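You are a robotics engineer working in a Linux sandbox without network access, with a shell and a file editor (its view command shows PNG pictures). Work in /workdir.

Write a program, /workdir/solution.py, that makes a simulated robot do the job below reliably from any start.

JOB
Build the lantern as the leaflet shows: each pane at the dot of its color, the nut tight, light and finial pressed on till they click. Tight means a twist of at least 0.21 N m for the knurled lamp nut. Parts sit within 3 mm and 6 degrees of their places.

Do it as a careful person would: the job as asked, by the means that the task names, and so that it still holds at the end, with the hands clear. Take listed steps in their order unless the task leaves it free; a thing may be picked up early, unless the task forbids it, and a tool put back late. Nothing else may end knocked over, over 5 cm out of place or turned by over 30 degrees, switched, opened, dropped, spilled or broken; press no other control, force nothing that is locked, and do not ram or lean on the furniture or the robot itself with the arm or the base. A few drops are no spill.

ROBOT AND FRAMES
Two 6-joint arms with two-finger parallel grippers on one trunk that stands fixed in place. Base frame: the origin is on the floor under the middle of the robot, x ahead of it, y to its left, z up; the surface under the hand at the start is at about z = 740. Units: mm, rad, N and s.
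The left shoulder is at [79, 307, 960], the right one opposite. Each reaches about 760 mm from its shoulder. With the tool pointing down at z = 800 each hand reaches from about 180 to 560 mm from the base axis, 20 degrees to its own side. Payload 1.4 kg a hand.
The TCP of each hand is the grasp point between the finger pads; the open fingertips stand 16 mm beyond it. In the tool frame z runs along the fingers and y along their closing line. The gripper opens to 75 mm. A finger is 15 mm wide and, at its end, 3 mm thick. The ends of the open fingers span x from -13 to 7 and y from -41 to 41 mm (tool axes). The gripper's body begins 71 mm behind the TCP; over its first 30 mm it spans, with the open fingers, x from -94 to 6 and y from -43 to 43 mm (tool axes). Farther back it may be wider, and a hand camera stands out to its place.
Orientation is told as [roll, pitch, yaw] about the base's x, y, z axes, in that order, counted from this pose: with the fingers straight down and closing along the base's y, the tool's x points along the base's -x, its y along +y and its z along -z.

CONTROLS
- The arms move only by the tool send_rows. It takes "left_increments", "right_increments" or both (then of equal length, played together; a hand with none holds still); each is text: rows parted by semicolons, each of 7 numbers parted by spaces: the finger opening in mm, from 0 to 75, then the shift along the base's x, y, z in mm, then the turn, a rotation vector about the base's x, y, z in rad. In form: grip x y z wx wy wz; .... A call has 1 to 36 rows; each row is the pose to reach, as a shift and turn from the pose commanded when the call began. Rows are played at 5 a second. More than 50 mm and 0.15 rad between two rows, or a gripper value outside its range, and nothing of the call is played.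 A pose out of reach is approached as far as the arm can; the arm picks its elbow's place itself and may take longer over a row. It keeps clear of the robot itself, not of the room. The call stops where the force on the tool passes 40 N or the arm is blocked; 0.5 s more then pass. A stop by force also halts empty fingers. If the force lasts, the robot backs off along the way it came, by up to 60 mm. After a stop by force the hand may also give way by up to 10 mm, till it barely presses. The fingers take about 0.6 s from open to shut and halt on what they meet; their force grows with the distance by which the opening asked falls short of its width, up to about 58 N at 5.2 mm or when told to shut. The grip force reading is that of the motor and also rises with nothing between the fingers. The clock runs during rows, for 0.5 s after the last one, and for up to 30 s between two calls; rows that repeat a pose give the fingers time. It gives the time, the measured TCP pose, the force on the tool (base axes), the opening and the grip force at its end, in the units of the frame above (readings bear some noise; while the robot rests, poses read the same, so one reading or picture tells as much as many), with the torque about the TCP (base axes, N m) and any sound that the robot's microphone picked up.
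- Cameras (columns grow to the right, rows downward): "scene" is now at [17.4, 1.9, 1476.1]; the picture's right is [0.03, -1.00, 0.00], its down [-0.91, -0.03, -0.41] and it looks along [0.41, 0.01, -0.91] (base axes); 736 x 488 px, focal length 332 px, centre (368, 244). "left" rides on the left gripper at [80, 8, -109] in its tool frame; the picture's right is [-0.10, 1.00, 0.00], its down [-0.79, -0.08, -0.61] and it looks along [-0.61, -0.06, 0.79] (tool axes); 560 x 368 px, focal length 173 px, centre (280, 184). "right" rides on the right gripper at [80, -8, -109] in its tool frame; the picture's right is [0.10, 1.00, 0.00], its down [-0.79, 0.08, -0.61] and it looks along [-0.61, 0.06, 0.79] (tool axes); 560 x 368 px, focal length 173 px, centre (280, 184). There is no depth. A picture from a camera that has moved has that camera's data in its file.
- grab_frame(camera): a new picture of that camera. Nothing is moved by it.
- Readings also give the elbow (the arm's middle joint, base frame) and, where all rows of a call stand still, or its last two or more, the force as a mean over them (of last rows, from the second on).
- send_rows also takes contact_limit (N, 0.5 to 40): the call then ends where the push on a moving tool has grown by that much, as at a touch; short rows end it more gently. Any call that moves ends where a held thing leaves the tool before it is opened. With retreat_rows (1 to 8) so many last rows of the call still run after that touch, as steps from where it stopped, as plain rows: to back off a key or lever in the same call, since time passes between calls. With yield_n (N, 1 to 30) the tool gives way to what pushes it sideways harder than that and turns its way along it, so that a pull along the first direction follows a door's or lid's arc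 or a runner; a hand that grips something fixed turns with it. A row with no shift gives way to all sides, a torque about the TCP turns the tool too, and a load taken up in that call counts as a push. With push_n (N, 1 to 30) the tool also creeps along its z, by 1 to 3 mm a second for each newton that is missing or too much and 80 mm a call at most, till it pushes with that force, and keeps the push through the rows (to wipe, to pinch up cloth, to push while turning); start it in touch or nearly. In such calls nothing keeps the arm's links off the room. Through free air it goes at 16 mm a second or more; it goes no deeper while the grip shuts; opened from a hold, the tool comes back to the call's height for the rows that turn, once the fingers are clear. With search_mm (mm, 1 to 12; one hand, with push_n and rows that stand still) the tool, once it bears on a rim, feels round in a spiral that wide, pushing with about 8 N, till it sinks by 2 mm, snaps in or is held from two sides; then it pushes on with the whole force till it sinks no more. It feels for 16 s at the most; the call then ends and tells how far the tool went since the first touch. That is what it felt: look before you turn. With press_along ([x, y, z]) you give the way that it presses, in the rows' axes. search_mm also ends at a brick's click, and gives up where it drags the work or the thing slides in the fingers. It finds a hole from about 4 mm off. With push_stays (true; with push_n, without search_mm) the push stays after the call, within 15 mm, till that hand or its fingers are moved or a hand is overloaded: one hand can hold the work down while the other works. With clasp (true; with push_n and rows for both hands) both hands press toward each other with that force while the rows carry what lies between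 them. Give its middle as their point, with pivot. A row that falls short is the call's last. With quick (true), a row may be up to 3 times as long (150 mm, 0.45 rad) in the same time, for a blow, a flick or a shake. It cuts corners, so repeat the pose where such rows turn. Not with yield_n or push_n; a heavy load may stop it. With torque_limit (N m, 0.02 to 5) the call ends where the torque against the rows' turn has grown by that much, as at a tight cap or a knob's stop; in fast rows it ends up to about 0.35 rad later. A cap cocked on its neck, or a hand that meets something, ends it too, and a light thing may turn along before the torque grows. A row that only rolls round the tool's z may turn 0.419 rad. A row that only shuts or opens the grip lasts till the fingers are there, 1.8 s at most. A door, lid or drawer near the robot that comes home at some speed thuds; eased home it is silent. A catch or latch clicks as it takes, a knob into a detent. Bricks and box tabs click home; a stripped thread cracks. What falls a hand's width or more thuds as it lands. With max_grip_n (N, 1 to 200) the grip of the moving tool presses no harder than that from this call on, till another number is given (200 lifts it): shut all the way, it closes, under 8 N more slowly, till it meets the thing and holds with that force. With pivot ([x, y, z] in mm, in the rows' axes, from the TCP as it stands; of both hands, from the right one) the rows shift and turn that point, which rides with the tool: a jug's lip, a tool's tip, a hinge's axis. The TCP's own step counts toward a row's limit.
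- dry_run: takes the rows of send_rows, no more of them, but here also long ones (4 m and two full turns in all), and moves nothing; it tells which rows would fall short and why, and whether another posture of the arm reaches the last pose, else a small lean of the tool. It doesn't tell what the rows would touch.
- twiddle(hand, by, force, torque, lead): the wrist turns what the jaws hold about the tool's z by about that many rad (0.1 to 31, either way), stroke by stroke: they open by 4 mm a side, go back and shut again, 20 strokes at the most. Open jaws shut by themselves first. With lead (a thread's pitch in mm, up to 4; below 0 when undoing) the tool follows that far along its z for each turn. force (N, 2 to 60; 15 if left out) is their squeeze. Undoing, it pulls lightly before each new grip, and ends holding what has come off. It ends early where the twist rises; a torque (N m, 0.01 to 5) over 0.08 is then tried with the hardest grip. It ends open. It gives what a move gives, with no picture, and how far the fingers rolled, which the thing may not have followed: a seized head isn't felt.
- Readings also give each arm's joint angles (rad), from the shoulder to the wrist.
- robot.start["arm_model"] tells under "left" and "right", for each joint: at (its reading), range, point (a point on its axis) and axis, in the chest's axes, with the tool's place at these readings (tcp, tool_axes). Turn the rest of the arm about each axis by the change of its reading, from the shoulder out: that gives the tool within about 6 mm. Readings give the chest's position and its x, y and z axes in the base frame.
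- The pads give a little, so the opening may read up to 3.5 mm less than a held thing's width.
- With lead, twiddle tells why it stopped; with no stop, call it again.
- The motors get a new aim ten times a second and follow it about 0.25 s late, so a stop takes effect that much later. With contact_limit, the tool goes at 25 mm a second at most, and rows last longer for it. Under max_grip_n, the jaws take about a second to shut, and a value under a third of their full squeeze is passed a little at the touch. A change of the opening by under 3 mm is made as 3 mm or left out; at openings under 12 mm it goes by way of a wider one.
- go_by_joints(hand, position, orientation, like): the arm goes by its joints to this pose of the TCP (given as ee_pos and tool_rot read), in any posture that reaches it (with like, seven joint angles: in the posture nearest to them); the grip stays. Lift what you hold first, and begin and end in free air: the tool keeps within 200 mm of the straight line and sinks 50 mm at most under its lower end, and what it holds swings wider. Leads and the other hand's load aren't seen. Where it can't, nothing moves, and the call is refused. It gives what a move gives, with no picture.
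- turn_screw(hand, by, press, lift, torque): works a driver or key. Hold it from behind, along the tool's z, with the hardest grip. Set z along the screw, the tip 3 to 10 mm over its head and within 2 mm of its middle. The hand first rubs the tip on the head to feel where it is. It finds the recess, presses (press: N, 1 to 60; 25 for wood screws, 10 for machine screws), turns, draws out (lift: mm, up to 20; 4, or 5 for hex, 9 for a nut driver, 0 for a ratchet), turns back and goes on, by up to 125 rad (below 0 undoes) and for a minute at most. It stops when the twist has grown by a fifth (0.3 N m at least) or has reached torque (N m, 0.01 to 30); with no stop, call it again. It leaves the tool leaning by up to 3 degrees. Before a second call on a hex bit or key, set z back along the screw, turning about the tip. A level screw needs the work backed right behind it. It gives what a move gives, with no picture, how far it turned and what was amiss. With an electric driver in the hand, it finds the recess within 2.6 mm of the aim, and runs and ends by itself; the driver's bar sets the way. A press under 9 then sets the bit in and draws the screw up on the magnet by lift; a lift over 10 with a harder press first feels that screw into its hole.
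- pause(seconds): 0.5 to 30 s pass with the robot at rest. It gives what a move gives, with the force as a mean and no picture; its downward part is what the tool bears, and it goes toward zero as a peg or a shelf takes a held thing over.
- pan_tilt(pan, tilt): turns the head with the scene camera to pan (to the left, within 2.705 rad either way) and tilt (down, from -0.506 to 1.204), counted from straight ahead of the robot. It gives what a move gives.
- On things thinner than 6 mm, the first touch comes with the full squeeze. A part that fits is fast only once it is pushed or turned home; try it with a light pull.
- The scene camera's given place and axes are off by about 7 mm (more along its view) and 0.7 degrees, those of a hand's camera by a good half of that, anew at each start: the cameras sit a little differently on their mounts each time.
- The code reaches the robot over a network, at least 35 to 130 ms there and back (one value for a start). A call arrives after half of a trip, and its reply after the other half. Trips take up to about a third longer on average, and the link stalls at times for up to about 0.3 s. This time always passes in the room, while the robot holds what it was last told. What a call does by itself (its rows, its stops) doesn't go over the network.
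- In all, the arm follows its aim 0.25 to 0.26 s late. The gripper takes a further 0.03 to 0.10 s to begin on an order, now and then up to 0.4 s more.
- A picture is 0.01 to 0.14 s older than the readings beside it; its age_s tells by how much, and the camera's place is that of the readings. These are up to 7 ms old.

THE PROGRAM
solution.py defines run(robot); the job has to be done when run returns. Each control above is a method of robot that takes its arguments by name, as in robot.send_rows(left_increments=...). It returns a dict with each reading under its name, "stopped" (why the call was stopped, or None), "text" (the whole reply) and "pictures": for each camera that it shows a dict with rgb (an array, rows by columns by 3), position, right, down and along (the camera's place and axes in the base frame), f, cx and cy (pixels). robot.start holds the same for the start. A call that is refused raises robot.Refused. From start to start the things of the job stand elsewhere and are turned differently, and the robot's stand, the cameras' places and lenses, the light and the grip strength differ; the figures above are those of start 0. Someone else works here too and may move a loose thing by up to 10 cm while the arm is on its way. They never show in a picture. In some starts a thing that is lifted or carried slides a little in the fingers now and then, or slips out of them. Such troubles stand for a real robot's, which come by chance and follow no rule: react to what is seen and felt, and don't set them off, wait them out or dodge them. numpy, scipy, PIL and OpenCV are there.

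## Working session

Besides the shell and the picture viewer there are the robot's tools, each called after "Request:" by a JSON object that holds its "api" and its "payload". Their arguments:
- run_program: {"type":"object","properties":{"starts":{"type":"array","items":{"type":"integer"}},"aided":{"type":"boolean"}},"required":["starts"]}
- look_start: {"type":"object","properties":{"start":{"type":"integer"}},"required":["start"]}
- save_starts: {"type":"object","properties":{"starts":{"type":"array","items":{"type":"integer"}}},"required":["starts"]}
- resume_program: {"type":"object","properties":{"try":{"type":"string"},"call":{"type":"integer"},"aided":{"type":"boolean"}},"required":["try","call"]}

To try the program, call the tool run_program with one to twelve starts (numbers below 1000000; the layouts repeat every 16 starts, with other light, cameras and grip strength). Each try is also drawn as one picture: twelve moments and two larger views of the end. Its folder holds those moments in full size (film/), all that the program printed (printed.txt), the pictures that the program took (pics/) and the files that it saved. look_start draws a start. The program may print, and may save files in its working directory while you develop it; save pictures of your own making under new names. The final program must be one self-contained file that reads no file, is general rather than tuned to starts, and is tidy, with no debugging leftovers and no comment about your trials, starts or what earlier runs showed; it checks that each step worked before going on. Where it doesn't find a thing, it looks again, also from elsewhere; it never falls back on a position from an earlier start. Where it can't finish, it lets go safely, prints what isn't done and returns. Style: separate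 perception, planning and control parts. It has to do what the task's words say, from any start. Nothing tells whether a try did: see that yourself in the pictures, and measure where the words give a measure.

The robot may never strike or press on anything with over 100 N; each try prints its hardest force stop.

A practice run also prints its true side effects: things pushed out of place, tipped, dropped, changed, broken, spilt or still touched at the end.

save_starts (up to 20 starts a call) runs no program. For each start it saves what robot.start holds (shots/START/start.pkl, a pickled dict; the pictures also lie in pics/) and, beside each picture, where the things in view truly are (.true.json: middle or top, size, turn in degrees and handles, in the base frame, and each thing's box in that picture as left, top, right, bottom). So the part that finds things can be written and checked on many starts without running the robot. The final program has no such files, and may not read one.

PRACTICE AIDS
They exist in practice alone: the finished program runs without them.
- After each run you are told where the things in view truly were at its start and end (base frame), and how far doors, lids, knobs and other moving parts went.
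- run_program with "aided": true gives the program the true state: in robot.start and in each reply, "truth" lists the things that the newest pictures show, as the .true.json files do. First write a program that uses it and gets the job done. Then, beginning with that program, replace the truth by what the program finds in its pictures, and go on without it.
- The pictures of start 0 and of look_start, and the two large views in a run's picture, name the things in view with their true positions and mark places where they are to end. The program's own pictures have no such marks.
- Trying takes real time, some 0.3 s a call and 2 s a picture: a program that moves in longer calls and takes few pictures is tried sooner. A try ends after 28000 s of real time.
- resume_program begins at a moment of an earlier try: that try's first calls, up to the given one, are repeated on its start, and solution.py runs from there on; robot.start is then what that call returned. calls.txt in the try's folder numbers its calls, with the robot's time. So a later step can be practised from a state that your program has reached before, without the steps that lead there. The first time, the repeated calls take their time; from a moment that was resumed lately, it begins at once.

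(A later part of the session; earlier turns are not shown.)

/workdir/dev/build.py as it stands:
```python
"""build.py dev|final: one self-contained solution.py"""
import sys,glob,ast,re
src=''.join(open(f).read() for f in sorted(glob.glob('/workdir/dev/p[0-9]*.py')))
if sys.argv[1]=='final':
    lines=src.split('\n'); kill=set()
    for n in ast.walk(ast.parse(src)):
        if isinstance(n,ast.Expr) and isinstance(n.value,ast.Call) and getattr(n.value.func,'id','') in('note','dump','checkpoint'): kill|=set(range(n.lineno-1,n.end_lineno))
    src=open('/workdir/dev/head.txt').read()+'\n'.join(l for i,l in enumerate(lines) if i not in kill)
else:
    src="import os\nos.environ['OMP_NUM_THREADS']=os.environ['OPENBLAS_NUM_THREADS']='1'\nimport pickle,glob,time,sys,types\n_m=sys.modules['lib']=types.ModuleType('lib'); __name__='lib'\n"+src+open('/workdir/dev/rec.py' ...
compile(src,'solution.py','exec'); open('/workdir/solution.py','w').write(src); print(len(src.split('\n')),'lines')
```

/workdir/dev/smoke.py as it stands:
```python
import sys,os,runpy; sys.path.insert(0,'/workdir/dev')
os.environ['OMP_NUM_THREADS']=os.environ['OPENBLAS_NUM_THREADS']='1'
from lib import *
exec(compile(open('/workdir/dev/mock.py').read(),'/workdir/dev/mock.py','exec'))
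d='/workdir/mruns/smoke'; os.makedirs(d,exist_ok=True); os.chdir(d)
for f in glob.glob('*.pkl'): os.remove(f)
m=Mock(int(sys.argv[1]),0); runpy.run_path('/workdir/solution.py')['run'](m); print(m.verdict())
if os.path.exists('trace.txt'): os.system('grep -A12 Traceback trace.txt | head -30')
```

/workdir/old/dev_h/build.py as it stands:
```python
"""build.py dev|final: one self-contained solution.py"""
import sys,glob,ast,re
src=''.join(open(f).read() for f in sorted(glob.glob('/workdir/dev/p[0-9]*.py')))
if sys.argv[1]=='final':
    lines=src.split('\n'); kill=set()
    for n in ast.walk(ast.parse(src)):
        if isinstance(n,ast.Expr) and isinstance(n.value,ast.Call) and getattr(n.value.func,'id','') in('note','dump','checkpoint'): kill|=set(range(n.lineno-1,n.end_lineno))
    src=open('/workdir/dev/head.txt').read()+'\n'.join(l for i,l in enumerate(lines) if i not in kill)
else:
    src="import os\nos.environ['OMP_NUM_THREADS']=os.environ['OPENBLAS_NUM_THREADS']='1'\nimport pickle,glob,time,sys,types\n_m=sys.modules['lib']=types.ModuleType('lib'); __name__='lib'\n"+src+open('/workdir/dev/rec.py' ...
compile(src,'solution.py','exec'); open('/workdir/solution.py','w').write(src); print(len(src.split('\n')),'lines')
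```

```bash
cd /workdir; cat dev/p1_geom.py dev/p2_arm.py dev/p3_vision.py
```

```text
import collections
import functools
import itertools
import math

import cv2
import numpy as np
from scipy.sparse.csgraph import dijkstra
from scipy.spatial import ConvexHull
from scipy.spatial.distance import cdist
from scipy.spatial.transform import Rotation

cv2.setNumThreads(1)


# =============================================================================
# Geometry. Poses are 4x4 matrices; lengths are mm, angles rad.
# =============================================================================

UP = np.array([0.0, 0.0, 1.0])
DEG = math.pi / 180


def rotation(vector):
    return cv2.Rodrigues(np.asarray(vector, float).reshape(3, 1))[0]


def rotation_vector(matrix):
    return Rotation.from_matrix(matrix[:3, :3]).as_rotvec()


def frame(position=(0, 0, 0), turn=(0, 0, 0)):
    """A pose from a position and either a rotation vector or a matrix."""
    turn = np.asarray(turn, float)
    pose = np.eye(4)
    pose[:3, :3] = turn if turn.ndim == 2 else rotation(turn)
    pose[:3, 3] = position
    return pose


def upright(position, yaw=0.0):
    return frame(position, (0, 0, yaw))


def inverse(pose):
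    return np.linalg.inv(pose)


def apply(pose, points):
    return np.asarray(points, float) @ pose[:3, :3].T + pose[:3, 3]


def shifted(pose, shift):
    return frame(pose[:3, 3] + shift, pose[:3, :3])


def nudged(pose, step):
    """The pose shifted and turned about its origin, both in the outer axes."""
    return frame(pose[:3, 3] + step[:3], rotation(step[3:6]) @ pose[:3, :3])


def turned_about(pose, point, turn):
    spin = rotation(turn)
    return frame(point - spin @ point, spin) @ pose


def difference(target, pose):
    """The step that nudges pose onto target."""
    return np.r_[target[:3, 3] - pose[:3, 3], rotation_vector(target[:3, :3] @ pose[:3, :3].T)]


def straight_line(start, end, spacing=5.0):
    """Poses from start to end, both included."""
    step = difference(end, start)
    count = math.ceil(max(length(step[:3]), 150 * length(step[3:]), 1e-6) / spacing)
    return np.array([nudged(start, step * k / count) for k in range(count + 1)])


def unit(vector):
    vector = np.asarray(vector, float)
    return vector / np.maximum(np.linalg.norm(vector, axis=-1, keepdims=True), 1e-9)


def length(vector):
    return float(np.linalg.norm(vector))


def heading(angle):
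    return np.array([math.cos(angle), math.sin(angle), 0.0])


def azimuth(vector):
    return math.atan2(vector[1], vector[0])


def wrap(angle, period=2 * math.pi):
    return (angle + period / 2) % period - period / 2


def yaw_of(pose):
    return azimuth(pose[:3, 0])


def lean_of(pose):
    return math.acos(np.clip(pose[2, 2], -1, 1))


def regular_polygon(radius, sides, phase=0.0, centre=(0, 0)):
    angles = phase + np.arange(sides) * 2 * math.pi / sides
    return np.c_[np.cos(angles), np.sin(angles)] * radius + centre[:2]


def at_height(outline, z):
    return np.c_[outline, np.full(len(outline), float(z))]


def nearest_rotation(matrix):
    u, _, vt = np.linalg.svd(matrix)
    return u @ vt


class Shape:
    """A rigid thing: convex solids that hide and collide, and edges that show in pictures."""

    def __init__(self):
        self.points = np.zeros((0, 3))
        self.tangents = np.zeros((0, 3))
        self.planes = np.zeros((0, 4))
        self.solids = []
        self.hulls = []
        self.cones = []

    def line(self, a, b, spacing=3.0):
        a, b = np.asarray(a, float), np.asarray(b, float)
        count = max(1, round(length(b - a) / spacing) - 1)
        along = np.arange(1, count + 1)[:, None] / (count + 1)
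        return self._edge(a + along * (b - a), np.tile(unit(b - a), (count, 1)))

    def loop(self, corners, spacing=3.0):
        for a, b in zip(corners, np.roll(corners, -1, axis=0)):
            self.line(a, b, spacing)
        return self

    def circle(self, centre, radius, spacing=3.0):
        ring = at_height(regular_polygon(1.0, max(12, round(2 * math.pi * radius / spacing))), 0)
        return self._edge(ring * radius + centre, np.cross(UP, ring))

    def solid(self, corners):
        self.solids.append(len(self.planes))
        self.planes = np.vstack([self.planes, np.unique(ConvexHull(corners).equations.round(5), axis=0)])
        self.hulls.append(corners)
        return self

    def box(self, low, high):
        return self.solid(np.array(list(itertools.product(*zip(low, high))), float))

    def prism(self, outline, low, high, spacing=None):
        """An upright convex prism; its edges are used only if they are given a spacing."""
        bottom, top = at_height(outline, low), at_height(outline, high)
        if spacing:
            self.loop(bottom, spacing).loop(top, spacing)
            for a, b in zip(bottom, top):
                self.line(a, b, spacing)
        return self.solid(np.vstack([bottom, top]))

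    def lathe(self, profile, spacing=3.0, centre=(0, 0), rims=True):
        """A body of revolution about z, from (radius, height) pairs going upward."""
        for (r0, z0), (r1, z1) in zip(profile, profile[1:]):
            if z1 > z0:
                self.cones.append((np.array([*centre, 0.0]), r0, z0, r1, z1, spacing))
                self.solid(np.vstack([at_height(regular_polygon(r, 16, centre=centre), z)
                                      for r, z in ((r0, z0), (r1, z1))]))
        for radius, z in profile if rims else ():
            if radius > 2:
                self.circle((*centre, z), radius, spacing)
        return self

    def _edge(self, points, tangents):
        self.points = np.vstack([self.points, points])
        self.tangents = np.vstack([self.tangents, tangents])
        return self

    def edges_from(self, eye):
        """Points and tangents of the edges and contours seen from eye (own axes)."""
        points, tangents = [self.points], [self.tangents]
        for centre, r0, z0, r1, z1, spacing in self.cones:
            x, y, z = eye - centre
            cosine = (r0 + (r1 - r0) * (z - z0) / (z1 - z0)) / max(math.hypot(x, y), 1e-6)
            if abs(cosine) < 0.98:
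                count = max(1, round(math.hypot(r1 - r0, z1 - z0) / spacing))
                along = (np.arange(count)[:, None] + 0.5) / count
                for side in (-1, 1):
                    out = heading(math.atan2(y, x) + side * math.acos(cosine))
                    a, b = centre + out * r0 + UP * z0, centre + out * r1 + UP * z1
                    points.append(a + along * (b - a))
                    tangents.append(np.tile(unit(b - a), (count, 1)))
        points, tangents = np.vstack(points), np.vstack(tangents)
        seen = ~self.hides(points, eye, -0.1)
        return points[seen], tangents[seen]

    def hides(self, points, eye, margin):
        """Which points lie behind or inside the solids, grown by margin, as seen from eye."""
        if not self.solids or not len(points):
            return np.zeros(len(points), bool)
        start = (self.planes[:, :3] @ points.T + self.planes[:, 3:] - margin).astype(np.float32)
        change = (self.planes @ np.r_[eye, 1.0] - margin).astype(np.float32)[:, None] - start
        crossing = -start / np.where(change == 0, np.float32(1e-9), change)
        enter = np.maximum.reduceat(np.where(change < 0, crossing, 0), self.solids)
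        leave = np.minimum.reduceat(np.where(change >= 0, crossing, 1), self.solids)
        return (np.maximum(enter, 0) < np.minimum(leave, 1)).any(axis=0)

    def clearance(self, points):
        """A lower bound of each point's distance from the solids."""
        return np.maximum.reduceat(self.planes[:, :3] @ points.T + self.planes[:, 3:], self.solids).min(axis=0)

    def corners(self):
        return np.vstack(self.hulls)

    def bounds(self):
        return self.corners.min(axis=0), self.corners.max(axis=0)

    def middle(self):
        return np.mean(self.bounds, axis=0)

    def radius(self):
        return float(np.linalg.norm(self.corners - self.middle, axis=1).max())

    def inner(self):
        """Some points well inside the shape."""
        points = np.random.default_rng(0).uniform(*self.bounds, (1500, 3))
        return points[self.clearance(points) < -1][:36]

    def balls(self):
        """Balls (x, y, z, radius) that roughly fill the shape."""
        axes = [np.linspace(low + 2, high - 2, math.ceil((high - low) / 14) + 1) for low, high in zip(*self.bounds)]
        grid = np.unique(np.array(list(itertools.product(*axes))), axis=0)
        grid = grid[self.clearance(grid) < 3]
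        return np.c_[grid, np.full(len(grid), 3.0)]


# =============================================================================
# Model of the robot. Its joints are turn, shoulder, elbow, wrist pitch, wrist yaw and roll.
# =============================================================================

SIDES = {"left": 1, "right": -1}
TOOL_DOWN = np.diag([-1.0, 1.0, -1.0])


def tool_pose(position, yaw=0.0, tilt=0.0):
    """The tool with its closing line level, pointing down and tilted toward the heading yaw."""
    return frame(position, rotation(UP * yaw) @ rotation((0, -tilt, 0)) @ TOOL_DOWN)


class Linkage:
    """Closed-form kinematics of one arm; every method takes stacks of poses or joints."""

    SHOULDER_OUT, UPPER, FORE, WRIST = 20.0, 264.0, (-60.0, 245.0), 74.0
    WRIST_TO_TCP = np.array([44.0, 0.0, 166.4])
    LOW = np.array([-2.55, -1.536, 0.035, -1.536, -1.536, -2.059])
    HIGH = np.array([2.55, 2.059, 3.054, 1.536, 1.536, 2.059])
    GUARD = np.array([(x, side * y, z, radius) for side in (-1, 1) for x, y, z, radius in (
        (0, 40, 14, 20), (-74, 46, -58, 27), (-8, 46, -58, 27), (-90, 40, -86, 12), (92, 0, -122, 20), (-44, 0, -166, 40))])

    def __init__(self, side, chest):
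        self.root = np.asarray(chest, float) + (60.0, 300.0 * side, 0.0)

    def joints(self, poses, offsets=0.0):
        """Joint angles, and how far (rad) they are from the nearest limit; below 0 out of reach."""
        axes = poses[..., :3, :3]
        wrist = poses[..., :3, 3] - axes @ self.WRIST_TO_TCP - self.root
        turn = np.arctan2(wrist[..., 1], wrist[..., 0])
        out = np.stack([np.cos(turn), np.sin(turn), np.zeros_like(turn)], axis=-1)
        along = axes[..., 2]
        pitch = np.arctan2((along * out).sum(axis=-1), along[..., 2])
        pitch = np.where(pitch < -0.5, pitch + 2 * math.pi, pitch)
        yaw = np.arcsin(np.clip(np.cross(out, along)[..., 2], -1, 1))
        across = out * np.cos(pitch)[..., None] - UP * np.sin(pitch)[..., None]
        roll = np.arctan2(-(across * axes[..., 1]).sum(axis=-1), (across * axes[..., 0]).sum(axis=-1))
        u = np.hypot(wrist[..., 0], wrist[..., 1]) - self.SHOULDER_OUT - self.WRIST * np.sin(pitch)
        z = wrist[..., 2] - self.WRIST * np.cos(pitch)
        fore = math.hypot(*self.FORE)
        cosine = (u * u + z * z - self.UPPER ** 2 - fore ** 2) / (2 * self.UPPER * fore)
        bend = np.arccos(np.clip(cosine, -1, 1))
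        shoulder = np.arctan2(u, z) - np.arctan2(fore * np.sin(bend), self.UPPER + fore * np.cos(bend))
        elbow = bend - math.atan2(*self.FORE)
        angles = np.stack([turn, shoulder, elbow, pitch - shoulder - elbow, yaw, roll], axis=-1) - offsets
        margin = np.minimum(angles - self.LOW, self.HIGH - angles).min(axis=-1)
        return angles, np.minimum(margin, np.minimum(bend - 0.3, (1 - cosine) * 4))

    def chain(self, angles):
        """The tool's pose, and each joint's axis and a point on it."""
        turn, shoulder, elbow, wrist, yaw, roll = np.moveaxis(np.asarray(angles, float), -1, 0)[..., None]
        out = np.concatenate([np.cos(turn), np.sin(turn), np.zeros_like(turn)], axis=-1)
        side = np.cross(UP, out)

        def pitched(angle):
            return out * np.cos(angle) - UP * np.sin(angle), out * np.sin(angle) + UP * np.cos(angle)

        points = [self.root + 0 * out, self.root + self.SHOULDER_OUT * out]
        points.append(points[-1] + self.UPPER * pitched(shoulder)[1])
        across, along = pitched(shoulder + elbow)
        points.append(points[-1] + self.FORE[0] * across + self.FORE[1] * along)
        across, along = pitched(shoulder + elbow + wrist)
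        points += [points[-1] + self.WRIST * along] * 2
        z = along * np.cos(yaw) + side * np.sin(yaw)
        x = across * np.cos(roll) + np.cross(z, across) * np.sin(roll)
        poses = np.zeros(x.shape[:-1] + (4, 4))
        poses[..., :3, :3] = np.stack([x, np.cross(z, x), z], axis=-1)
        poses[..., :3, 3] = points[-1] + poses[..., :3, :3] @ self.WRIST_TO_TCP
        poses[..., 3, 3] = 1
        return poses, np.stack([UP + 0 * out, side, side, side, -across, z], axis=-2), np.stack(points, axis=-2)

    def body_clearance(self, angles):
        """How far the hand is from where the robot stops it for the sake of its own stand and shoulders."""
        tools = self.chain(np.atleast_2d(angles))[0]
        x, y, z = np.moveaxis(self.GUARD[:, :3] @ tools[:, :3, :3].transpose(0, 2, 1) + tools[:, None, :3, 3], -1, 0)
        stand = np.stack([x - 153, np.abs(y) - 430, z - 860])
        shoulder = np.stack([np.hypot(x - 60, np.abs(y) - 300) - 55, z - 1010])
        return (np.minimum(*(np.linalg.norm(np.maximum(beyond, 0), axis=0) for beyond in (stand, shoulder)))
                - self.GUARD[:, 3]).min(axis=1)


class Calibration:
    """Where hand and camera truly are, given the readings; learnt from sightings of the base.

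    Its values are six joint offsets, six joints' give under the arm's weight (rad per N m),
    the error of the camera's mount and the error of the arm's root.
    """

    MOUNTS = {1: frame((80, 7.7, -108.6), (-0.49664, -0.54734, 1.6017)),
              -1: frame((80, -7.7, -108.6), (-0.53356, -0.48354, 1.41522))}
    GIVE = np.array([0.0, 0.03, 0.06, 0.35, 0.7, 0.3]) * DEG
    SPREAD = np.r_[np.array([0.6, 0.6, 0.6, 2.5, 2.5, 2.5, 0.01, 0.03, 0.04, 0.15, 0.2, 0.2]) * DEG,
                   2.2, 2.2, 4.0, 0.004, 0.004, 0.004, 15, 15, 10, 0.01, 0.012, 0.015]
    NOISE = np.array([0.5, 0.5, 0.5, 0.002, 0.002, 0.002])

    def __init__(self, side, chest):
        self.side, self.linkage = side, Linkage(side, chest)
        self.values = np.zeros(len(self.SPREAD))
        self.whitening = np.diag(1 / self.SPREAD)
        self.expected = self.values.copy()
        self.sightings = []

    def mount(self, values=None):
        values = self.values if values is None else values
        return self.MOUNTS[self.side] @ frame(values[12:15], values[15:18])

    def _root(self, values):
        return shifted(turned_about(np.eye(4), self.linkage.root, values[21:24]), values[18:21])

    def _weight_torques(self, angles):
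        tool, axes, points = self.linkage.chain(angles)
        gripper = tool[..., :3, 3] + tool[..., :3, :3] @ (-40.0, 0.0, -95.0)
        centres = np.concatenate([(points[..., :5, :] + points[..., 1:, :]) / 2, gripper[..., None, :]], axis=-2)
< truncated lines 361-378 >
...:6])
        return angles - (self.GIVE + self.values[6:12]) * self._weight_torques(angles), margin

    def set_mount(self, values, covariance):
        floor = np.diag([0.3, 0.3, 0.5, 0.002, 0.002, 0.002]) ** 2
        self.values[12:18] = self.expected[12:18] = values
        self.whitening[12:18, 12:18] = np.linalg.cholesky(np.linalg.inv(covariance + floor)).T

    def learn(self, angles, seen, true):
        """Take in that a thing at the pose true was seen at the pose seen in the camera."""
        self.sightings.append((angles, inverse(seen), true))
        angles, back, true = (np.array(column) for column in zip(*self.sightings))

        def misses(values):
            error = np.linalg.inv(true) @ self.chain(angles, values)[0] @ self.mount(values) @ np.linalg.inv(back)
            return np.c_[error[:, :3, 3], Rotation.from_matrix(error[:, :3, :3]).as_rotvec()] / self.NOISE

        for _ in range(2):
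            miss = misses(self.values)
            weights = 1 / np.sqrt(1 + (miss ** 2).sum(axis=1, keepdims=True) / 30)
            slopes = np.column_stack([((misses(self.values + step) - miss) * weights).ravel() / step.max()
                                      for step in np.diag(self.SPREAD * 1e-3)])
            wanted = np.r_[-(miss * weights).ravel(), self.whitening @ (self.expected - self.values)]
            self.values += np.linalg.lstsq(np.vstack([slopes, self.whitening]) * self.SPREAD, wanted,
                                           rcond=None)[0] * self.SPREAD


class Hand:
    """The gripper's form in the tool's axes."""

    OPEN = 75.0
    PINCH = np.array([0.0, 0.0, 10.0])
    LEVELS = np.array([16, 8, 0, -10, -25, -40, -53])
    THICKNESS = {-1: np.array([2.4, 3.9, 5.3, 7.0, 13.1, 19.4, 24.8]),
                 1: np.array([2.2, 3.9, 5.5, 7.6, 14.4, 21.4, 25.6])}
    NEAR_EDGE = {-1: 6.0 + (16 - LEVELS) * 0.0014, 1: 6.0 - (16 - LEVELS) * 0.027}
    FAR_EDGE = np.array([-6.6, -13.0, -19.8, -27.7, -39.9, -52.0, -63.0])

    @classmethod
    def _fingers(cls, side, gap):
        """For each finger, three of its edges from the tip upward."""
        for finger in (-1, 1):
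            way = finger * side
            back = np.c_[cls.NEAR_EDGE[finger], way * (gap / 2 + cls.THICKNESS[finger]), cls.LEVELS]
            face = np.c_[cls.NEAR_EDGE[finger], np.full(7, way * gap / 2), cls.LEVELS]
            far = np.c_[cls.FAR_EDGE, way * (gap / 2 + np.maximum(0, -cls.LEVELS) * 0.04), cls.LEVELS]
            yield back, face, far

    @classmethod
    def outline(cls, side, gap):
        """The fingers' edges as the hand's own camera sees them."""
        shape = Shape()
        for back, face, far in cls._fingers(side, gap):
            for edge in (back, far[:5]):
                for a, b in zip(edge, edge[1:]):
                    shape.line(a, b, 2.0)
            shape.line(face[0], back[0], 0.6)
        return shape

    @classmethod
    @functools.lru_cache(maxsize=64)
    def shape(cls, side, gap):
        """Solids that hide things."""
        shape = Shape()
        for edges, levels in itertools.product(cls._fingers(side, gap), ([0, 3], [3, 6])):
            shape.solid(np.vstack([edge[levels] for edge in edges]))
        reach = max(43.0, gap / 2 + 27)
        shape.box((-76, -reach, -72), (9, reach, -53)).box((-94, -45, -101), (7, 45, -71))
        return shape.prism(regular_polygon(33, 12, centre=(-44, 0)), -200, -101)

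    @classmethod
    @functools.lru_cache(maxsize=64)
    def balls(cls, gap):
        """Balls (x, y, z, radius) that fill the hand."""
        balls = []
        for z, count in ((14.5, 3), (8, 3), (0, 4), (-9, 4), (-19, 4), (-31, 4), (-45, 3), (-60, 3)):
            radius = np.interp(-z, -cls.LEVELS, cls.THICKNESS[1]) / 2 + 0.5
            for x in np.linspace(7 - radius, np.interp(-z, -cls.LEVELS, cls.FAR_EDGE) + radius, count):
                balls += [(x, way * (gap / 2 + radius - 0.5), z, radius) for way in (-1, 1)]
        balls += [(x, y, -64, 12) for x in (-62, -34, -5) for y in (-32, -11, 11, 32)]
        balls += [(x, y, -85, 17) for x in (-80, -56, -32, -8) for y in (-30, -10, 10, 30)]
        balls += [(-44, 0, z, 35) for z in (-115, -140)]
        balls += [(x, y, z, 8) for x, z in ((-70, -59), (-88, -77)) for y in (-38, -24, -10, 0, 10, 24, 38)]
        balls += [(-68, way * (gap / 2 + out), -62, 12) for way in (-1, 1) for out in (4, 20)]
        balls += [(x, 0, -122, 12) for x in (5, 25, 45, 65)] + [(84, y, -116, 14) for y in (-9, 9)]
        return np.array(balls, float)


# =============================================================================
# Perception, part 1: pictures, and fitting shapes to their edges.
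# =============================================================================

def recent(method):
    """A property that is kept for the last few objects asked."""
    return property(functools.lru_cache(maxsize=3)(method))


class View:
    """A picture, with its lens and the best known pose of its camera (right, down, along)."""

    OPPONENT = np.array([[0.3, 0.55, 0.15], [0.75, -0.75, 0.0], [0.3, 0.3, -0.6]], np.float32)

    def __init__(self, picture):
        self.rgb = np.asarray(picture["rgb"])
        self.focal = float(picture["f"])
        self.centre = np.array([picture["cx"], picture["cy"]]) - 0.5
        axes = np.column_stack([picture["right"], picture["down"], picture["along"]])
        self.told = frame(picture["position"], nearest_rotation(axes))
        self.pose = self.told
        self.size = np.array(self.rgb.shape[1::-1])
        self.blockers = []

    @recent
    def image(self):
        """Brightness and two opponent colours, scaled so that edges are as steep in dim or soft pictures as in others."""
        image = cv2.GaussianBlur(self.rgb.astype(np.float32) @ self.OPPONENT.T, (0, 0), 0.5)
        fine, coarse = (np.hypot(*np.gradient(layer)) for layer in (image[..., 0], cv2.GaussianBlur(image[..., 0], (0, 0), 1.5)))
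        steep = coarse >= np.percentile(coarse, 98)
        softness = 1.5 / math.sqrt(np.clip((fine[steep].sum() / (coarse[steep].sum() + 1)) ** 2 - 1, 0.6, 2.25))
        return image * np.float32(120.0 * softness / max(np.percentile(self.rgb[::4, ::4, 1], 70), 20.0))

    def pixels(self, local):
        return local[..., :2] / np.maximum(local[..., 2:], 1.0) * self.focal + self.centre

    def project(self, points):
        return self.pixels(apply(inverse(self.pose), points))

    def rays(self, pixels):
        slope = (np.asarray(pixels, float) - self.centre) / self.focal
        return np.concatenate([slope, np.ones_like(slope[..., :1])], axis=-1) @ self.pose[:3, :3].T

    def on_plane(self, pixels, z):
        rays = self.rays(pixels)
        return self.pose[:3, 3] + rays * (z - self.pose[2, 3]) / np.minimum(rays[..., 2:], -1e-3)

    def inside(self, pixels, border=3):
        return np.all((pixels > border) & (pixels < self.size - 1 - border), axis=-1)

    @staticmethod
    def sample(image, pixels):
        count = pixels.size // 2
        grid = np.resize(pixels.astype(np.float32), (count // 256 + 1, 256, 2))
        values = cv2.remap(image, grid, None, cv2.INTER_LINEAR, borderMode=cv2.BORDER_REPLICATE)
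        return values.reshape((-1,) + image.shape[2:])[:count].reshape(pixels.shape[:-1] + image.shape[2:])

    def blocked(self, local):
        """Which points (camera axes) are out of the picture or behind the robot's own hands."""
        hidden = ~self.inside(self.pixels(local)) | (local[:, 2] < 15)
        for shape, in_camera, margin in self.blockers:
            back = inverse(in_camera)
            hidden |= shape.hides(apply(back, local), back[:3, 3], margin)
        return hidden

    def normals(self, local, tangents):
        along = tangents[..., :2] * local[..., 2:] - local[..., :2] * tangents[..., 2:]
        return unit(along[..., ::-1] * [-1, 1])

    def find_edges(self, pixels, normals, reach):
        """Offsets along the normals to the likeliest edges, and how clear each is (0 to 1)."""
        steps = np.arange(-math.ceil(reach * 2) - 2, math.ceil(reach * 2) + 3) * 0.5
        across = pixels[:, None] + normals[:, None] * steps[:, None]
        side = (normals[:, ::-1] * [0.7, -0.7])[:, None]
        profile = sum(self.sample(self.image, across + side * k) for k in (-1, 0, 1)) / 3
        slope = np.linalg.norm(profile[:, 2:] - profile[:, :-2], axis=2)
        before, here, after = slope[:, :-2], slope[:, 1:-1], slope[:, 2:]
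        offsets = steps[2:-2] + 0.25 * (before - after) / np.minimum(before + after - 2 * here, -1e-3)
        clarity = np.where((here >= before) & (here > after), here ** 2 / (here ** 2 + 10.0 ** 2), 0)
        best = np.argmax(clarity * here ** 0.25 * np.exp(-(steps[2:-2] / reach) ** 2), axis=1)
        rows = np.arange(len(pixels))
        return np.clip(offsets[rows, best], -reach - 1, reach + 1), clarity[rows, best]

    @recent
    def colours(self):
        return Colours(self)

    @recent
    def strength(self):
        """How clear an edge is at each pixel, times the cosine and the sine of twice its direction."""
        gx = cv2.Sobel(self.image, cv2.CV_32F, 1, 0, scale=1 / 8)
        gy = cv2.Sobel(self.image, cv2.CV_32F, 0, 1, scale=1 / 8)
        ones = np.ones(3, np.float32)
        xx, yy, xy = (gx * gx) @ ones, (gy * gy) @ ones, (gx * gy) @ ones
        scale = 1 / (xx + yy + 7.0 ** 2)
        cosine, sine = (cv2.GaussianBlur(part * scale, (0, 0), 0.8) for part in (xx - yy, 2 * xy))
        return np.dstack([cosine, sine])

    def match(self, points, tangents, in_camera):
        """Mean edge strength under the given edge points, for each of many poses (n x 4 x 4)."""
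        axes = in_camera[:, :3, :3].transpose(0, 2, 1)
        local = points @ axes + in_camera[:, None, :3, 3]
        normals = self.normals(local, tangents @ axes)
        pixels = np.clip(np.rint(self.pixels(local)).astype(int), 0, self.size - 1)
        (cosine, sine), (x, y) = np.moveaxis(self.strength[pixels[..., 1], pixels[..., 0]], -1, 0), np.moveaxis(normals, -1, 0)
        return (cosine * (x * x - y * y) + sine * 2 * x * y).mean(axis=1)


def hidden_by(things, points, eye, margin=0.8):
    """Which points lie behind these things, as seen from eye."""
    hidden = np.zeros(len(points), bool)
    rays, distances = unit(points - eye), np.linalg.norm(points - eye, axis=1)
    for thing in things:
        line, radius = thing.middle - eye, thing.shape.radius + margin
        along = rays @ line
        near = ~hidden & (line @ line - along ** 2 < radius ** 2) & (along - radius < distances) & (along > -radius)
        if near.any():
            back = inverse(thing.pose)
            hidden[near] = thing.shape.hides(apply(back, points[near]), apply(back, eye), margin)
    return hidden


def visible_edges(group, things, eye, hidden=lambda points: np.zeros(len(points), bool)):
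    """Points and tangents (base frame) along those edges of the group that show from eye."""
    found = []
    for thing in group:
        points, tangents = thing.shape.edges_from(apply(inverse(thing.pose), eye))
        edges = np.c_[apply(thing.pose, points), tangents @ thing.pose[:3, :3].T]
        edges = edges[~hidden(edges[:, :3])]
        found.append(edges[~hidden_by([other for other in things if other is not thing], edges[:, :3], eye)])
    return np.hsplit(np.vstack(found), 2)


class Outline:
    """The edges of a group of things that a view should show."""

    def __init__(self, view, group, things=()):
        self.view, back = view, inverse(view.pose)
        self.points, self.tangents = visible_edges(group, things, view.pose[:3, 3],
                                                   lambda points: view.blocked(apply(back, points)))

    def scores(self, to_camera, most=140):
        """How well the edges show, summed, for each of many maps from the base frame to the camera's."""
        if not len(self.points):
            return np.zeros(len(to_camera))
        chosen = np.linspace(0, len(self.points) - 1, min(most, len(self.points))).astype(int)
        return len(self.points) * np.concatenate([self.view.match(self.points[chosen], self.tangents[chosen], part)
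                                                  for part in np.array_split(to_camera, len(to_camera) // 500 + 1)])


class Fit:
    """The outcome of fit_edges: parameters, their covariance, and per outline its points and hits."""

    def __init__(self, values, covariance, hits, counts):
        self.values, self.covariance = values, covariance
        self.hits, self.counts = np.array(hits), np.array(counts)

    def quality(self, which=slice(None), prior=3):
        """The share of the expected edges that show, over the chosen outlines."""
        return float(np.sum(self.hits[which]) / (np.sum(self.counts[which]) + prior))


def fit_edges(outlines, to_cameras, spread, start=None, reaches=(2.5, 1.8, 1.3, 1.2)):
    """Adjust parameters till the outlines lie on edges in the pictures.

    to_cameras(values) gives for each outline the map from its points to its camera's axes;
    spread is the prior standard deviation of each parameter about zero.
    """
    spread = np.asarray(spread, float)
    values = np.zeros(len(spread)) if start is None else np.array(start, float)
    pixel_noise = 0.6
    for reach in reaches:
        found = []
        for outline, to_camera in zip(outlines, to_cameras(values)):
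            view, local = outline.view, apply(to_camera, outline.points)
            pixels, normals = view.pixels(local), view.normals(local, outline.tangents @ to_camera[:3, :3].T)
            offsets, clarity = view.find_edges(pixels, normals, reach) if len(local) else ([], [])
            found.append((normals, (pixels * normals).sum(axis=1) + offsets, clarity))

        def misses(trial):
            return np.concatenate([
                (outline.view.pixels(apply(to_camera, outline.points)) * normals).sum(axis=1) - lines
                for outline, (normals, lines, _), to_camera in zip(outlines, found, to_cameras(trial))])

        clarity = np.concatenate([entry[2] for entry in found])
        miss = misses(values)
        slopes = np.column_stack([(misses(values + step) - miss) / 1e-3 for step in np.diag(spread * 1e-3)])
        scaled = values / spread
        for width in (0.5 * reach, 0.35 * reach, 0.3 * reach):
            weights = clarity / (1 + (miss / width) ** 2) ** 2 / pixel_noise ** 2
            information = slopes.T @ (slopes * weights[:, None]) + np.eye(len(spread))
            step = -np.linalg.solve(information, slopes.T @ (weights * miss) + scaled)
            scaled, miss = scaled + step, miss + slopes @ step
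        values = scaled * spread
    counts = [len(outline.points) for outline in outlines]
    hits = [part.sum() for part in np.split(clarity * (np.abs(miss) < 0.7), np.cumsum(counts)[:-1])]
    return Fit(values, np.linalg.inv(information) * np.outer(spread, spread), hits, counts)
```

```bash
cd /workdir; (python dev/build.py dev exp3.py; python dev/smoke.py 1 > tmp/smoke1.txt 2>&1 &) ; cat dev/p4_parts.py dev/p5_see.py
```

```text
2756 lines


# =============================================================================
# The kit. A part's origin is on its axis, on the face it rests on; the base's is on its top.
# =============================================================================

TABLE = 740.0
BASE_TOP = TABLE + 24
NUT_SEAT, THREAD_START, THREAD_TOP, ROD_TIP = 128.0, 133.5, 139.0, 167.5
PITCH = 1.0
POST_RING, DOT_RING = 68.0, 72.0
POST_HEIGHT, TENON, PIN = 96.0, 16.0, 8.5
PANE_WIDTH, PANE_HEIGHT = 57.0, 95.0
SEATED = 2.4  # a part seen less than this above its seat is home


def rectangle(half_x, half_y):
    return np.array([(half_x, half_y), (-half_x, half_y), (-half_x, -half_y), (half_x, -half_y)])


def ring_shape(profile, bore, spacing=3.0):
    shape = Shape().lathe(profile, spacing)
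    return shape.circle((0, 0, 0), bore, spacing).circle((0, 0, profile[-1][1]), bore, spacing)


def base_shape():
    shape = Shape().prism(regular_polygon(95, 6, 30 * DEG), -22, 0, 6)
    for k in range(6):
        corner = (30 + 60 * k) * DEG
        shape.loop(at_height(regular_polygon(8.25, 3, corner + math.pi, heading(corner) * POST_RING), 0))
        shape.circle(heading(60 * k * DEG) * DOT_RING, 6.4)
    shape.lathe([(4.7, 0), (4.7, THREAD_TOP - 1)], 5, rims=False)
    return shape.lathe([(2.8, THREAD_TOP - 1), (2.8, ROD_TIP)], 2.5, rims=False).circle((0, 0, ROD_TIP), 2.8)


def post_shape():
    """A hexagonal bar with a groove in every other face (one faces x), a pin and a tenon."""
    shape = Shape()
    half = np.array([(5.05, 2.65), (9.53, 2.65), (9.53, 5.5)])
    thirds = [rotation(UP * k * 120 * DEG)[:2, :2] for k in range(3)]
    wing = np.vstack([half, (half * (1, -1))[::-1] @ thirds[1].T])
    outline = np.vstack([wing @ third.T for third in thirds])
    for third in thirds:
        shape.prism(wing @ third.T, 0, POST_HEIGHT)
    shape.prism(outline[[0, 5, 6, 11, 12, 17]], 0, POST_HEIGHT)
    shape.loop(at_height(outline, 0), 1.7).loop(at_height(outline, POST_HEIGHT), 1.7)
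    for k, corner in enumerate(outline):
        if k % 6 not in (0, 5):
            shape.line((*corner, 0), (*corner, POST_HEIGHT), 7)
    shape.lathe([(3, POST_HEIGHT), (3, POST_HEIGHT + 2.5), (1, POST_HEIGHT + PIN)], 1.7, rims=False)
    shape.prism(regular_polygon(8.4, 3, math.pi), 3 - TENON, 0, 1.7)
    tip = at_height(regular_polygon(6.0, 3, math.pi), -TENON)
    return shape.loop(tip, 1.7).solid(np.vstack([tip, at_height(regular_polygon(8.4, 3, math.pi), 3 - TENON)]))


def roof_shape():
    shape = Shape().prism(regular_polygon(88, 6), 0, 7.5, 6).lathe([(22, 7.5), (22, 22)])
    for centre in regular_polygon(POST_RING, 6):
        shape.circle((*centre, 0), 3.8).circle((*centre, 7.5), 3.8)
    return shape.circle((0, 0, 0), 5.2).circle((0, 0, 22), 5.2)


def finial_shape():
    shape = Shape().lathe([(8, 0), (8, 9), (5, 12.3), (9, 17.8), (9, 22.4), (1.8, 30.3)], 1.5, rims=False)
    return shape.circle((0, 0, 0), 8, 1.5).circle((0, 0, 9), 8, 1.5).circle((0, 0, 0), 3.0, 1.5)


def leaflet_shape():
    """A card that leans back on its prop; its face looks toward -x."""
    face = np.array([(0, -210, 0), (0, 210, 0), (150, 210, 257), (150, -210, 257)], float)
    return Shape().solid(np.vstack([face, face[:2] + (160, 0, 0)]))


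SHAPES = {
    "base": base_shape(),
    "light": ring_shape([(24.7, 0), (24.7, 15), (13.8, 15), (13.8, 21.7)], 5.1),
    "tube": ring_shape([(19, 0), (19, 60)], 15.5),
    "post": post_shape(),
    "pane": Shape().prism(rectangle(PANE_WIDTH / 2, 2), 0, PANE_HEIGHT, 3),
    "roof": roof_shape(),
    "cap": ring_shape([(19.8, 0), (19.8, 4.9), (14.9, 9.6)], 5.1),
    "nut": ring_shape([(13.7, 0), (13.7, 10.8)], 5.1, 2.0),
    "bead": ring_shape([(9.1, 0), (11.8, 2.8), (11.8, 14.8), (9.0, 18)], 3.1, 2.0),
    "finial": finial_shape(),
    "post rack": Shape().prism(rectangle(69, 44), 0, 24, 5),
    "pane rack": Shape().prism(rectangle(39.6, 104.6), 0, 24, 5),
    "leaflet": leaflet_shape(),
    "stand": Shape().box((-200, -420, 600), (154, 420, 860)),
    "unseen": Shape().box((160, -800, TABLE), (900, 800, BASE_TOP + ROD_TIP)),
}

# What stands in the racks, how deep, and where.
RACKS = {
    "post rack": ("post", TENON + 1, [upright((x, y, 23.3), 120 * DEG) for x in (-48, 0, 48) for y in (-24, 24)]),
    "pane rack": ("pane", 18.0, [upright((0, y, 6)) for y in np.linspace(-85, 85, 6)]),
}


def lying(height, lift=0.0):
    """A part on its side, its own z along x and its own x downward."""
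    return frame((0, 0, height), (0, math.pi / 2 - lift, 0))


# For each kind its colour, and the ways it rests on the table: a pose, and the turn after which that looks the same.
LOOKS = {
    "base": ("warm", [(frame(UP * (BASE_TOP - TABLE)), 60)]),
    "roof": ("warm", [(np.eye(4), 60)]),
    "post rack": ("warm", [(np.eye(4), 360)]),
    "pane rack": ("vivid", [(np.eye(4), 180)]),
    "light": ("pale", [(np.eye(4), 0)]),
    "tube": ("pale", [(np.eye(4), 0), (lying(19), 180)]),
    "cap": ("warm", [(np.eye(4), 0)]),
    "nut": ("warm", [(np.eye(4), 0)]),
    "bead": ("teal", [(np.eye(4), 0), (lying(12), 180)]),
    "finial": ("warm", [(lying(8, 3 * DEG), 360), (np.eye(4), 0)]),
    "post": ("warm", [(lying(9.5), 360), (lying(9.5) @ upright((0, 0, 0), math.pi), 360)]),
    "pane": ("vivid", [(lying(2) @ upright((0, 0, 0), math.pi / 2), 180)]),
}

# How a part is held: width and height of the grip, how far the fingertips reach beyond it, the tilt of the
# tool that suits it best, the squeeze (N), the number of turns about its axis that map it on itself,
# and whether it has to be pressed on till it clicks.
Handling = collections.namedtuple("Handling", "width height beyond tilt squeeze turns clicks")
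HANDLING = {
    "light": Handling(49.0, 16.0, 6.0, 55, 58, 24, True),
    "tube": Handling(38.0, 50.0, 6.0, 60, 15, 24, False),
    "post": Handling(19.0, 68.0, 6.0, 35, 58, 3, False),
    "pane": Handling(4.0, 76.0, 6.0, 35, 58, 2, False),
    "roof": Handling(44.0, 17.5, 6.0, 30, 58, 6, False),
    "cap": Handling(40.0, 8.5, 6.0, 20, 58, 24, False),
    "nut": Handling(27.5, 10.5, 6.0, 20, 58, 24, False),
    "bead": Handling(24.0, 11.5, 6.0, 20, 58, 24, False),
    "finial": Handling(18.0, 19.0, 4.5, 55, 58, 24, True),
}

# The grips that differ by more than their tilt: heading about the part's axis (degrees), shift, width, cost and skew.
Way = collections.namedtuple("Way", "yaw shift width cost skew", defaults=(0, (0, 0, 0), None, 0.0, 0))
WAYS = {"light": [Way(shift=(-2.5, 0, 0))],
        "post": [Way(30), Way(90), Way(0, width=22, cost=3), Way(60, width=22, cost=3)],
        "pane": [Way(), Way(shift=(10, 0, 5), cost=0.3), Way(shift=(17, 0, 9), cost=0.9)]
        + [Way(90, (0, y, 10), PANE_WIDTH, cost=8) for y in (-6.4, 6.4)],
        "roof": [Way(0), Way(20), Way(40)]}

# Grips that only serve to bring a lying part out of a corner.
ROUGH_WAYS = {"finial": [Way(shift=(0, 0, -14), width=16)] + [Way(skew=skew, cost=1) for skew in (-35, -18, 18, 35)]
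              + [Way(shift=(0, 0, -4), width=30, cost=2, skew=90)],
              "post": [Way(yaw, (0, 0, z), skew=skew) for yaw in (30, 90) for z in (-55, 15) for skew in (-20, 0, 20)],
              "bead": [Way(skew=-25), Way(skew=25), Way(shift=(0, 0, -3.5), width=18, skew=90)],
              "tube": [Way(shift=(0, 0, -40)), Way(shift=(0, 0, -20), width=60, skew=90)]}


class Thing:
    """A part or a fixture, where it is believed to be, and the place in a fixture that it fills."""

    def __init__(self, kind, pose, shape=None):
        self.kind, self.pose = kind, pose
        self.shape = shape or SHAPES[kind]
        self.place, self.seated, self.presses = None, False, 0
        self.dot = None
        self.sure, self.hints = True, []

    @property
    def middle(self):
        return apply(self.pose, self.shape.middle)

    @property
    def carrier(self):
        return self.place.carrier if self.place else None


# Where the way into a place narrows: the height above the seat, how well the part has to be centred there,
# and whether it can be felt in (a tall part in a soft wrist only skids away).
Gate = collections.namedtuple("Gate", "height tolerance feel", defaults=(True,))


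class Place:
    """Where a part can go: a pose in a fixture or on the table, and the gates above it, highest first.

    Below the height safe the part is guided all the way, and only has to be pushed or let go.
    """

    def __init__(self, kind, local, gates=(), carrier=None, dot=None):
        self.kind, self.local, self.gates, self.carrier, self.dot = kind, local, gates, carrier, dot
        self.entry = gates[0].height if gates else 0.0
        self.safe = min(gates[-1].height - 3, 43.0 if kind == "light" else 25.0) if gates else 0.0
        self.tip = -UP * TENON * (kind == "post")

    @property
    def pose(self):
        return self.carrier.pose @ self.local if self.carrier else self.local

    def hitches(self, lowest, highest):
        """The shifts from the seat at which a part may come to rest: on its way down, or askew on the last gate."""
        aside = np.arange(-2, 2.1, 0.25) * self.gates[0].tolerance
        return np.vstack([np.outer(np.arange(lowest - 1, highest, 0.5), UP),
                          [(x, y, self.gates[-1].height) for x in aside for y in aside if aside[-1] > 4] or UP * 0])


def as_delivered(kind):
    """A thing of this kind, with what stands in it."""
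    group = [Thing(kind, np.eye(4))]
    content, depth, poses = RACKS.get(kind, (None, 0.0, []))
    for pose in poses:
        group.append(Thing(content, pose))
        group[-1].place = Place(content, pose, [Gate(depth, 0.7, content == "post")], group[0])
    return group


def leaflet_steps(base):
    """The steps of the leaflet; each is a list of places, to be filled in any order."""
    def on_rod(kind, height, *gates, yaw=0.0):
        return [Place(kind, upright(UP * height, yaw), [Gate(top - height, *rest) for top, *rest in gates], base)]

    sides = np.arange(6) * 60 * DEG
    posts = [Place("post", upright(heading(a) * POST_RING, a), [Gate(TENON, 0.7)], base) for a in sides + 30 * DEG]
    panes = [Place("pane", upright(heading(a) * POST_RING * math.cos(30 * DEG), a + 90 * DEG),
                   [Gate(POST_HEIGHT, 0.7, False)], base, dot) for dot, a in enumerate(sides)]
    over_thread = (ROD_TIP, 1.5), (THREAD_TOP, 0.8)
    return [on_rod("light", 0.0, *over_thread), on_rod("tube", 16.0, (ROD_TIP, 6.0), (22.0, 0.9, False)), posts, panes,
            on_rod("roof", POST_HEIGHT, *over_thread, (POST_HEIGHT + PIN, 1.2), yaw=30 * DEG),
            on_rod("cap", 118.0, *over_thread), on_rod("nut", THREAD_START, *over_thread),
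            on_rod("bead", THREAD_TOP, (ROD_TIP, 0.5)), on_rod("finial", 157.0, (ROD_TIP, 0.5))]


# =============================================================================
# Perception, part 2: where things stand, and how a part lies in the hand.
# =============================================================================

def motions_about(pose, radius, spacing, turns=((0, 0, 0),), axes=(0, 1)):
    """Rigid motions that turn about the pose's origin and shift over a grid along two of its axes."""
    line = np.arange(-round(radius / spacing), round(radius / spacing) + 1) * spacing
    shifts = np.zeros((len(line) ** 2, 4, 4))
    shifts[:, list(axes), 3] = list(itertools.product(line, line))
    return pose @ np.concatenate([frame(turn=turn) + shifts for turn in turns]) @ inverse(pose)


def turns_up_to(angle, step, axis=UP):
    return np.linspace(-angle, angle, 2 * math.ceil(angle / step) + 1)[:, None] * axis


def best_motion(outlines, motions, doubt=0.06):
    """Of many rigid motions, the one after which the outlines show best; small ones are favoured."""
    points = np.vstack([outline.points for outline in outlines])
    if not len(points):
        return np.eye(4)
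    scores = sum(outline.scores(inverse(outline.view.pose) @ motions) for outline in outlines) / (len(points) + 10)
    corners = np.c_[[points.min(axis=0), points.max(axis=0)], [1, 1]].T
    sizes = np.linalg.norm(motions @ corners - corners, axis=1).mean(axis=1)
    return motions[np.argmax(scores - doubt * sizes / max(sizes.max(), 1e-6))]


def moved(group, things, motion):
    """Copies of the group after the motion, and the things with these copies in their place."""
    copies = [Thing(thing.kind, motion @ thing.pose, thing.shape) for thing in group]
    return copies, copies + [thing for thing in things if thing not in group]


def locate(views, group, things, radius=6.0, turn=0.0, spread=(4, 4, 0.7, 0.003, 0.003, 0.1)):
    """Look for things that stand together near where they are believed; gives their motion and the fit."""
    anchor = upright(group[0].middle)
    spacing = max(0.8, min(length(group[0].middle - view.pose[:3, 3]) / view.focal for view in views))
    guess = best_motion([Outline(view, group, things) for view in views],
                        motions_about(anchor, radius, spacing, turns_up_to(turn, 2 * spacing / group[0].shape.radius)))
    group, things = moved(group, things, guess)
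    anchor = guess @ anchor

    def motion(step):
        return nudged(anchor, step) @ inverse(anchor)

    fit = fit_edges([Outline(view, group, things) for view in views],
                    lambda step: [inverse(view.pose) @ motion(step) for view in views], spread)
    return motion(fit.values) @ guess, fit


def register(outline, anchor, slide=6.0, sweep=1.5 * DEG):
    """The step that puts a camera right by the outline of known things, and how well they then show.

    Either the camera is a little off its reckoned pose, or the things have slid about anchor.
    """
    pose = outline.view.pose
    turns = np.arange(-sweep, sweep, 0.9 / outline.view.focal)
    searches = [np.eye(4)[None], pose @ np.array([frame(turn=(a, b, 0)) for a in turns for b in turns]) @ inverse(pose),
                motions_about(anchor, slide, 1.2, turns_up_to(0.5 * slide * DEG, 1.2 * DEG))]
    best = None
    for motions in searches:
        fit = fit_edges([outline], lambda step: [inverse(nudged(pose, step))], (4, 4, 3, 0.015, 0.015, 0.025),
                        difference(inverse(best_motion([outline], motions)) @ pose, pose))
        if best is None or fit.quality() > best.quality() + 0.01:
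            best = fit
    return best.values, best.quality()


def fit_mount(view, side, gap):
    """How the hand's camera sits off its drawn place, judged by the fingers in its picture."""
    drawn = Calibration.MOUNTS[side]
    outline = Outline(view, [Thing("fingers", view.pose @ inverse(drawn), Hand.outline(side, gap))])
    shifts = np.array(list(itertools.product(np.arange(-8, 8.1, 0.7), np.arange(-8, 8.1, 0.7), range(-10, 11, 2))))
    to_cameras = np.tile(inverse(view.pose), (len(shifts), 1, 1))
    to_cameras[:, :3, 3] -= shifts
    return fit_edges([outline], lambda step: [inverse(view.pose @ frame(step[:3], step[3:]))], Calibration.SPREAD[12:18],
                     np.r_[shifts[outline.scores(to_cameras).argmax()], 0, 0, 0], (2.0, 1.5, 1.2, 1.2))


def sight(view, thing, things, sweep):
    """The pose of a thing in the axes of a camera that may be turned off by sweep, and how well it shows."""
    turns = np.array(list(itertools.product(*[np.arange(-sweep, sweep, 0.5 * DEG)] * 2, (-sweep / 3, 0, sweep / 3))))
    motions = np.tile(np.eye(4), (len(turns), 1, 1))
    motions[:, :3, :3] = Rotation.from_rotvec(turns).as_matrix()
    guess = best_motion([Outline(view, [thing], things)], view.pose @ motions @ inverse(view.pose), 0.0)
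    back, pose = inverse(view.pose), guess @ thing.pose
    fit = fit_edges([Outline(view, *moved([thing], things, guess))], lambda step: [back @ nudged(pose, step) @ inverse(pose)],
                    (10, 10, 10, 0.1, 0.1, 0.1), reaches=(5.0, 4.0, 3.0, 2.0, 1.5, 1.2))
    return back @ nudged(pose, fit.values), fit.quality()


def set_right(view, landmarks, things, slide=6.0):
    """Put a view's camera right by landmarks; gives its motion and how well they show."""
    step, quality = register(Outline(view, landmarks, things), upright(landmarks[0].pose[:3, 3]), slide)
    reckoned, view.pose = view.pose, nudged(view.pose, step)
    return view.pose @ inverse(reckoned), quality


def fit_seated(views, thing, things, shifts):
    """Where a part is that may be off its believed pose by one of the shifts, and how well it shows."""
    outlines = [Outline(view, [thing], things) for view in views]
    guess = best_motion(outlines, np.array([frame(shift) for shift in shifts]))
    pose = guess @ thing.pose
    group, things = moved([thing], things, guess)
    fit = fit_edges([Outline(view, group, things) for view in views],
                    lambda step: [inverse(view.pose) @ nudged(pose, step) @ inverse(pose) for view in views],
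                    (0.7, 0.7, 2.0, 0.015, 0.015, 0.03))
    return nudged(pose, fit.values), fit.quality()


Sighting = collections.namedtuple("Sighting", "in_tool tool slid part marks")


def slips(tool, held):
    """Sets of motions that a held part may have made between the pads, the likelier sets first."""
    pinch, closing, size = tool @ frame(Hand.PINCH), np.array([0.0, 1.0, 0.0]), held.shape.radius
    step = np.clip(1.2 / size, 1.5 * DEG, 4 * DEG)
    for shift, turn, sag in ((2.5, 3, 0), (8, 6, 0), (12, 3, 12), (7, 27, 0)):
        turns = turns_up_to(turn * DEG * (size > 30 or turn > 10), step, closing)
        yield frame(-UP * sag) @ motions_about(pinch, shift, 0.8 if shift * turn < 30 else 1.0, turns, (0, 2))
    if 2 < HANDLING[held.kind].turns <= 6:
        yield motions_about(pinch, 6, 1.0, turns_up_to(21 * DEG, step, tool[:3, :3].T @ held.pose[:3, 2]), (0, 2))


def fit_load(views, kind, in_tool, mount, landmarks, things):
    """Fit a held part and the landmarks about it in the holder's view (the first) and in others.

    The part may have slid between the pads; if it is hidden, it is taken not to have. Gives its pose in the tool,
    the pose of that tool, how the landmarks have slid, and how well part and landmarks show.
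    """
    held = Thing(kind, views[0].pose @ inverse(mount) @ in_tool)
    anchor, count, large = upright(landmarks[0].pose[:3, 3]), len(views), held.shape.radius > 30
    marks = [Outline(view, landmarks, things + [held]) for view in views]
    steps, qualities = zip(*(register(outline, anchor) for outline in marks))
    reckoned = [view.pose for view in views]
    for view, step in zip(views, steps):
        view.pose = nudged(view.pose, step)
    tool = views[0].pose @ inverse(mount)
    held.pose = tool @ in_tool
    unmoved = [Outline(view, [held], things) for view in views]
    if sum(len(outline.points) for outline in unmoved) < (45 if large else 20):
        return Sighting(in_tool, tool, np.eye(4), 1.0, min(qualities))

    def refined(pose):
        def unpack(values):
            grasp = turned_about(shifted(inverse(tool) @ pose, values[:3]), Hand.PINCH, values[3:6])
            slid = anchor @ upright((*values[6:8], 0), values[8]) @ inverse(anchor)
            return grasp, slid, [nudged(camera, step) for camera, step in zip(reckoned, values[9:].reshape(-1, 6))]

        def to_cameras(values):
            grasp, slid, cameras = unpack(values)
            motion = cameras[0] @ inverse(pose @ inverse(grasp) @ mount)
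            return [inverse(camera) @ motion for camera in cameras] + [inverse(camera) @ slid for camera in cameras]

        spread = np.r_[2.0, 0.5, 2.0, 0.015, 0.06 if large else 0.02, 0.015, 2.0, 2.0, 0.02,
                       np.tile([1.0, 1.0, 1.0, 0.005, 0.005, 0.005], count)]
        fit = fit_edges([Outline(view, [Thing(kind, pose)], things) for view in views] + marks, to_cameras,
                        spread, np.r_[np.zeros(9), np.ravel(steps)])
        grasp, slid, cameras = unpack(fit.values)
        return Sighting(grasp, cameras[0] @ inverse(mount), slid, fit.quality(slice(count)),
                        min(fit.quality(k) for k in range(count, 2 * count)))

    def likeliest(poses, doubts):
        return max(zip(map(refined, poses), doubts), key=lambda pair: pair[0].part - pair[1])[0]

    guesses = [best_motion(unmoved, motions, 0.05) @ held.pose for motions in slips(tool, held)]
    pose = tool @ likeliest(guesses, (0.0, 0.015, 0.04, 0.04, 0.04)).in_tool
    ray, depths = unit(apply(pose, held.shape.middle) - views[0].pose[:3, 3]), np.array([0, -2.5, 2.5, -5, 5, -7.5])
    return likeliest([shifted(pose, ray * depth) for depth in depths[:1 if count == 1 else None]], 0.006 * np.abs(depths))
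```

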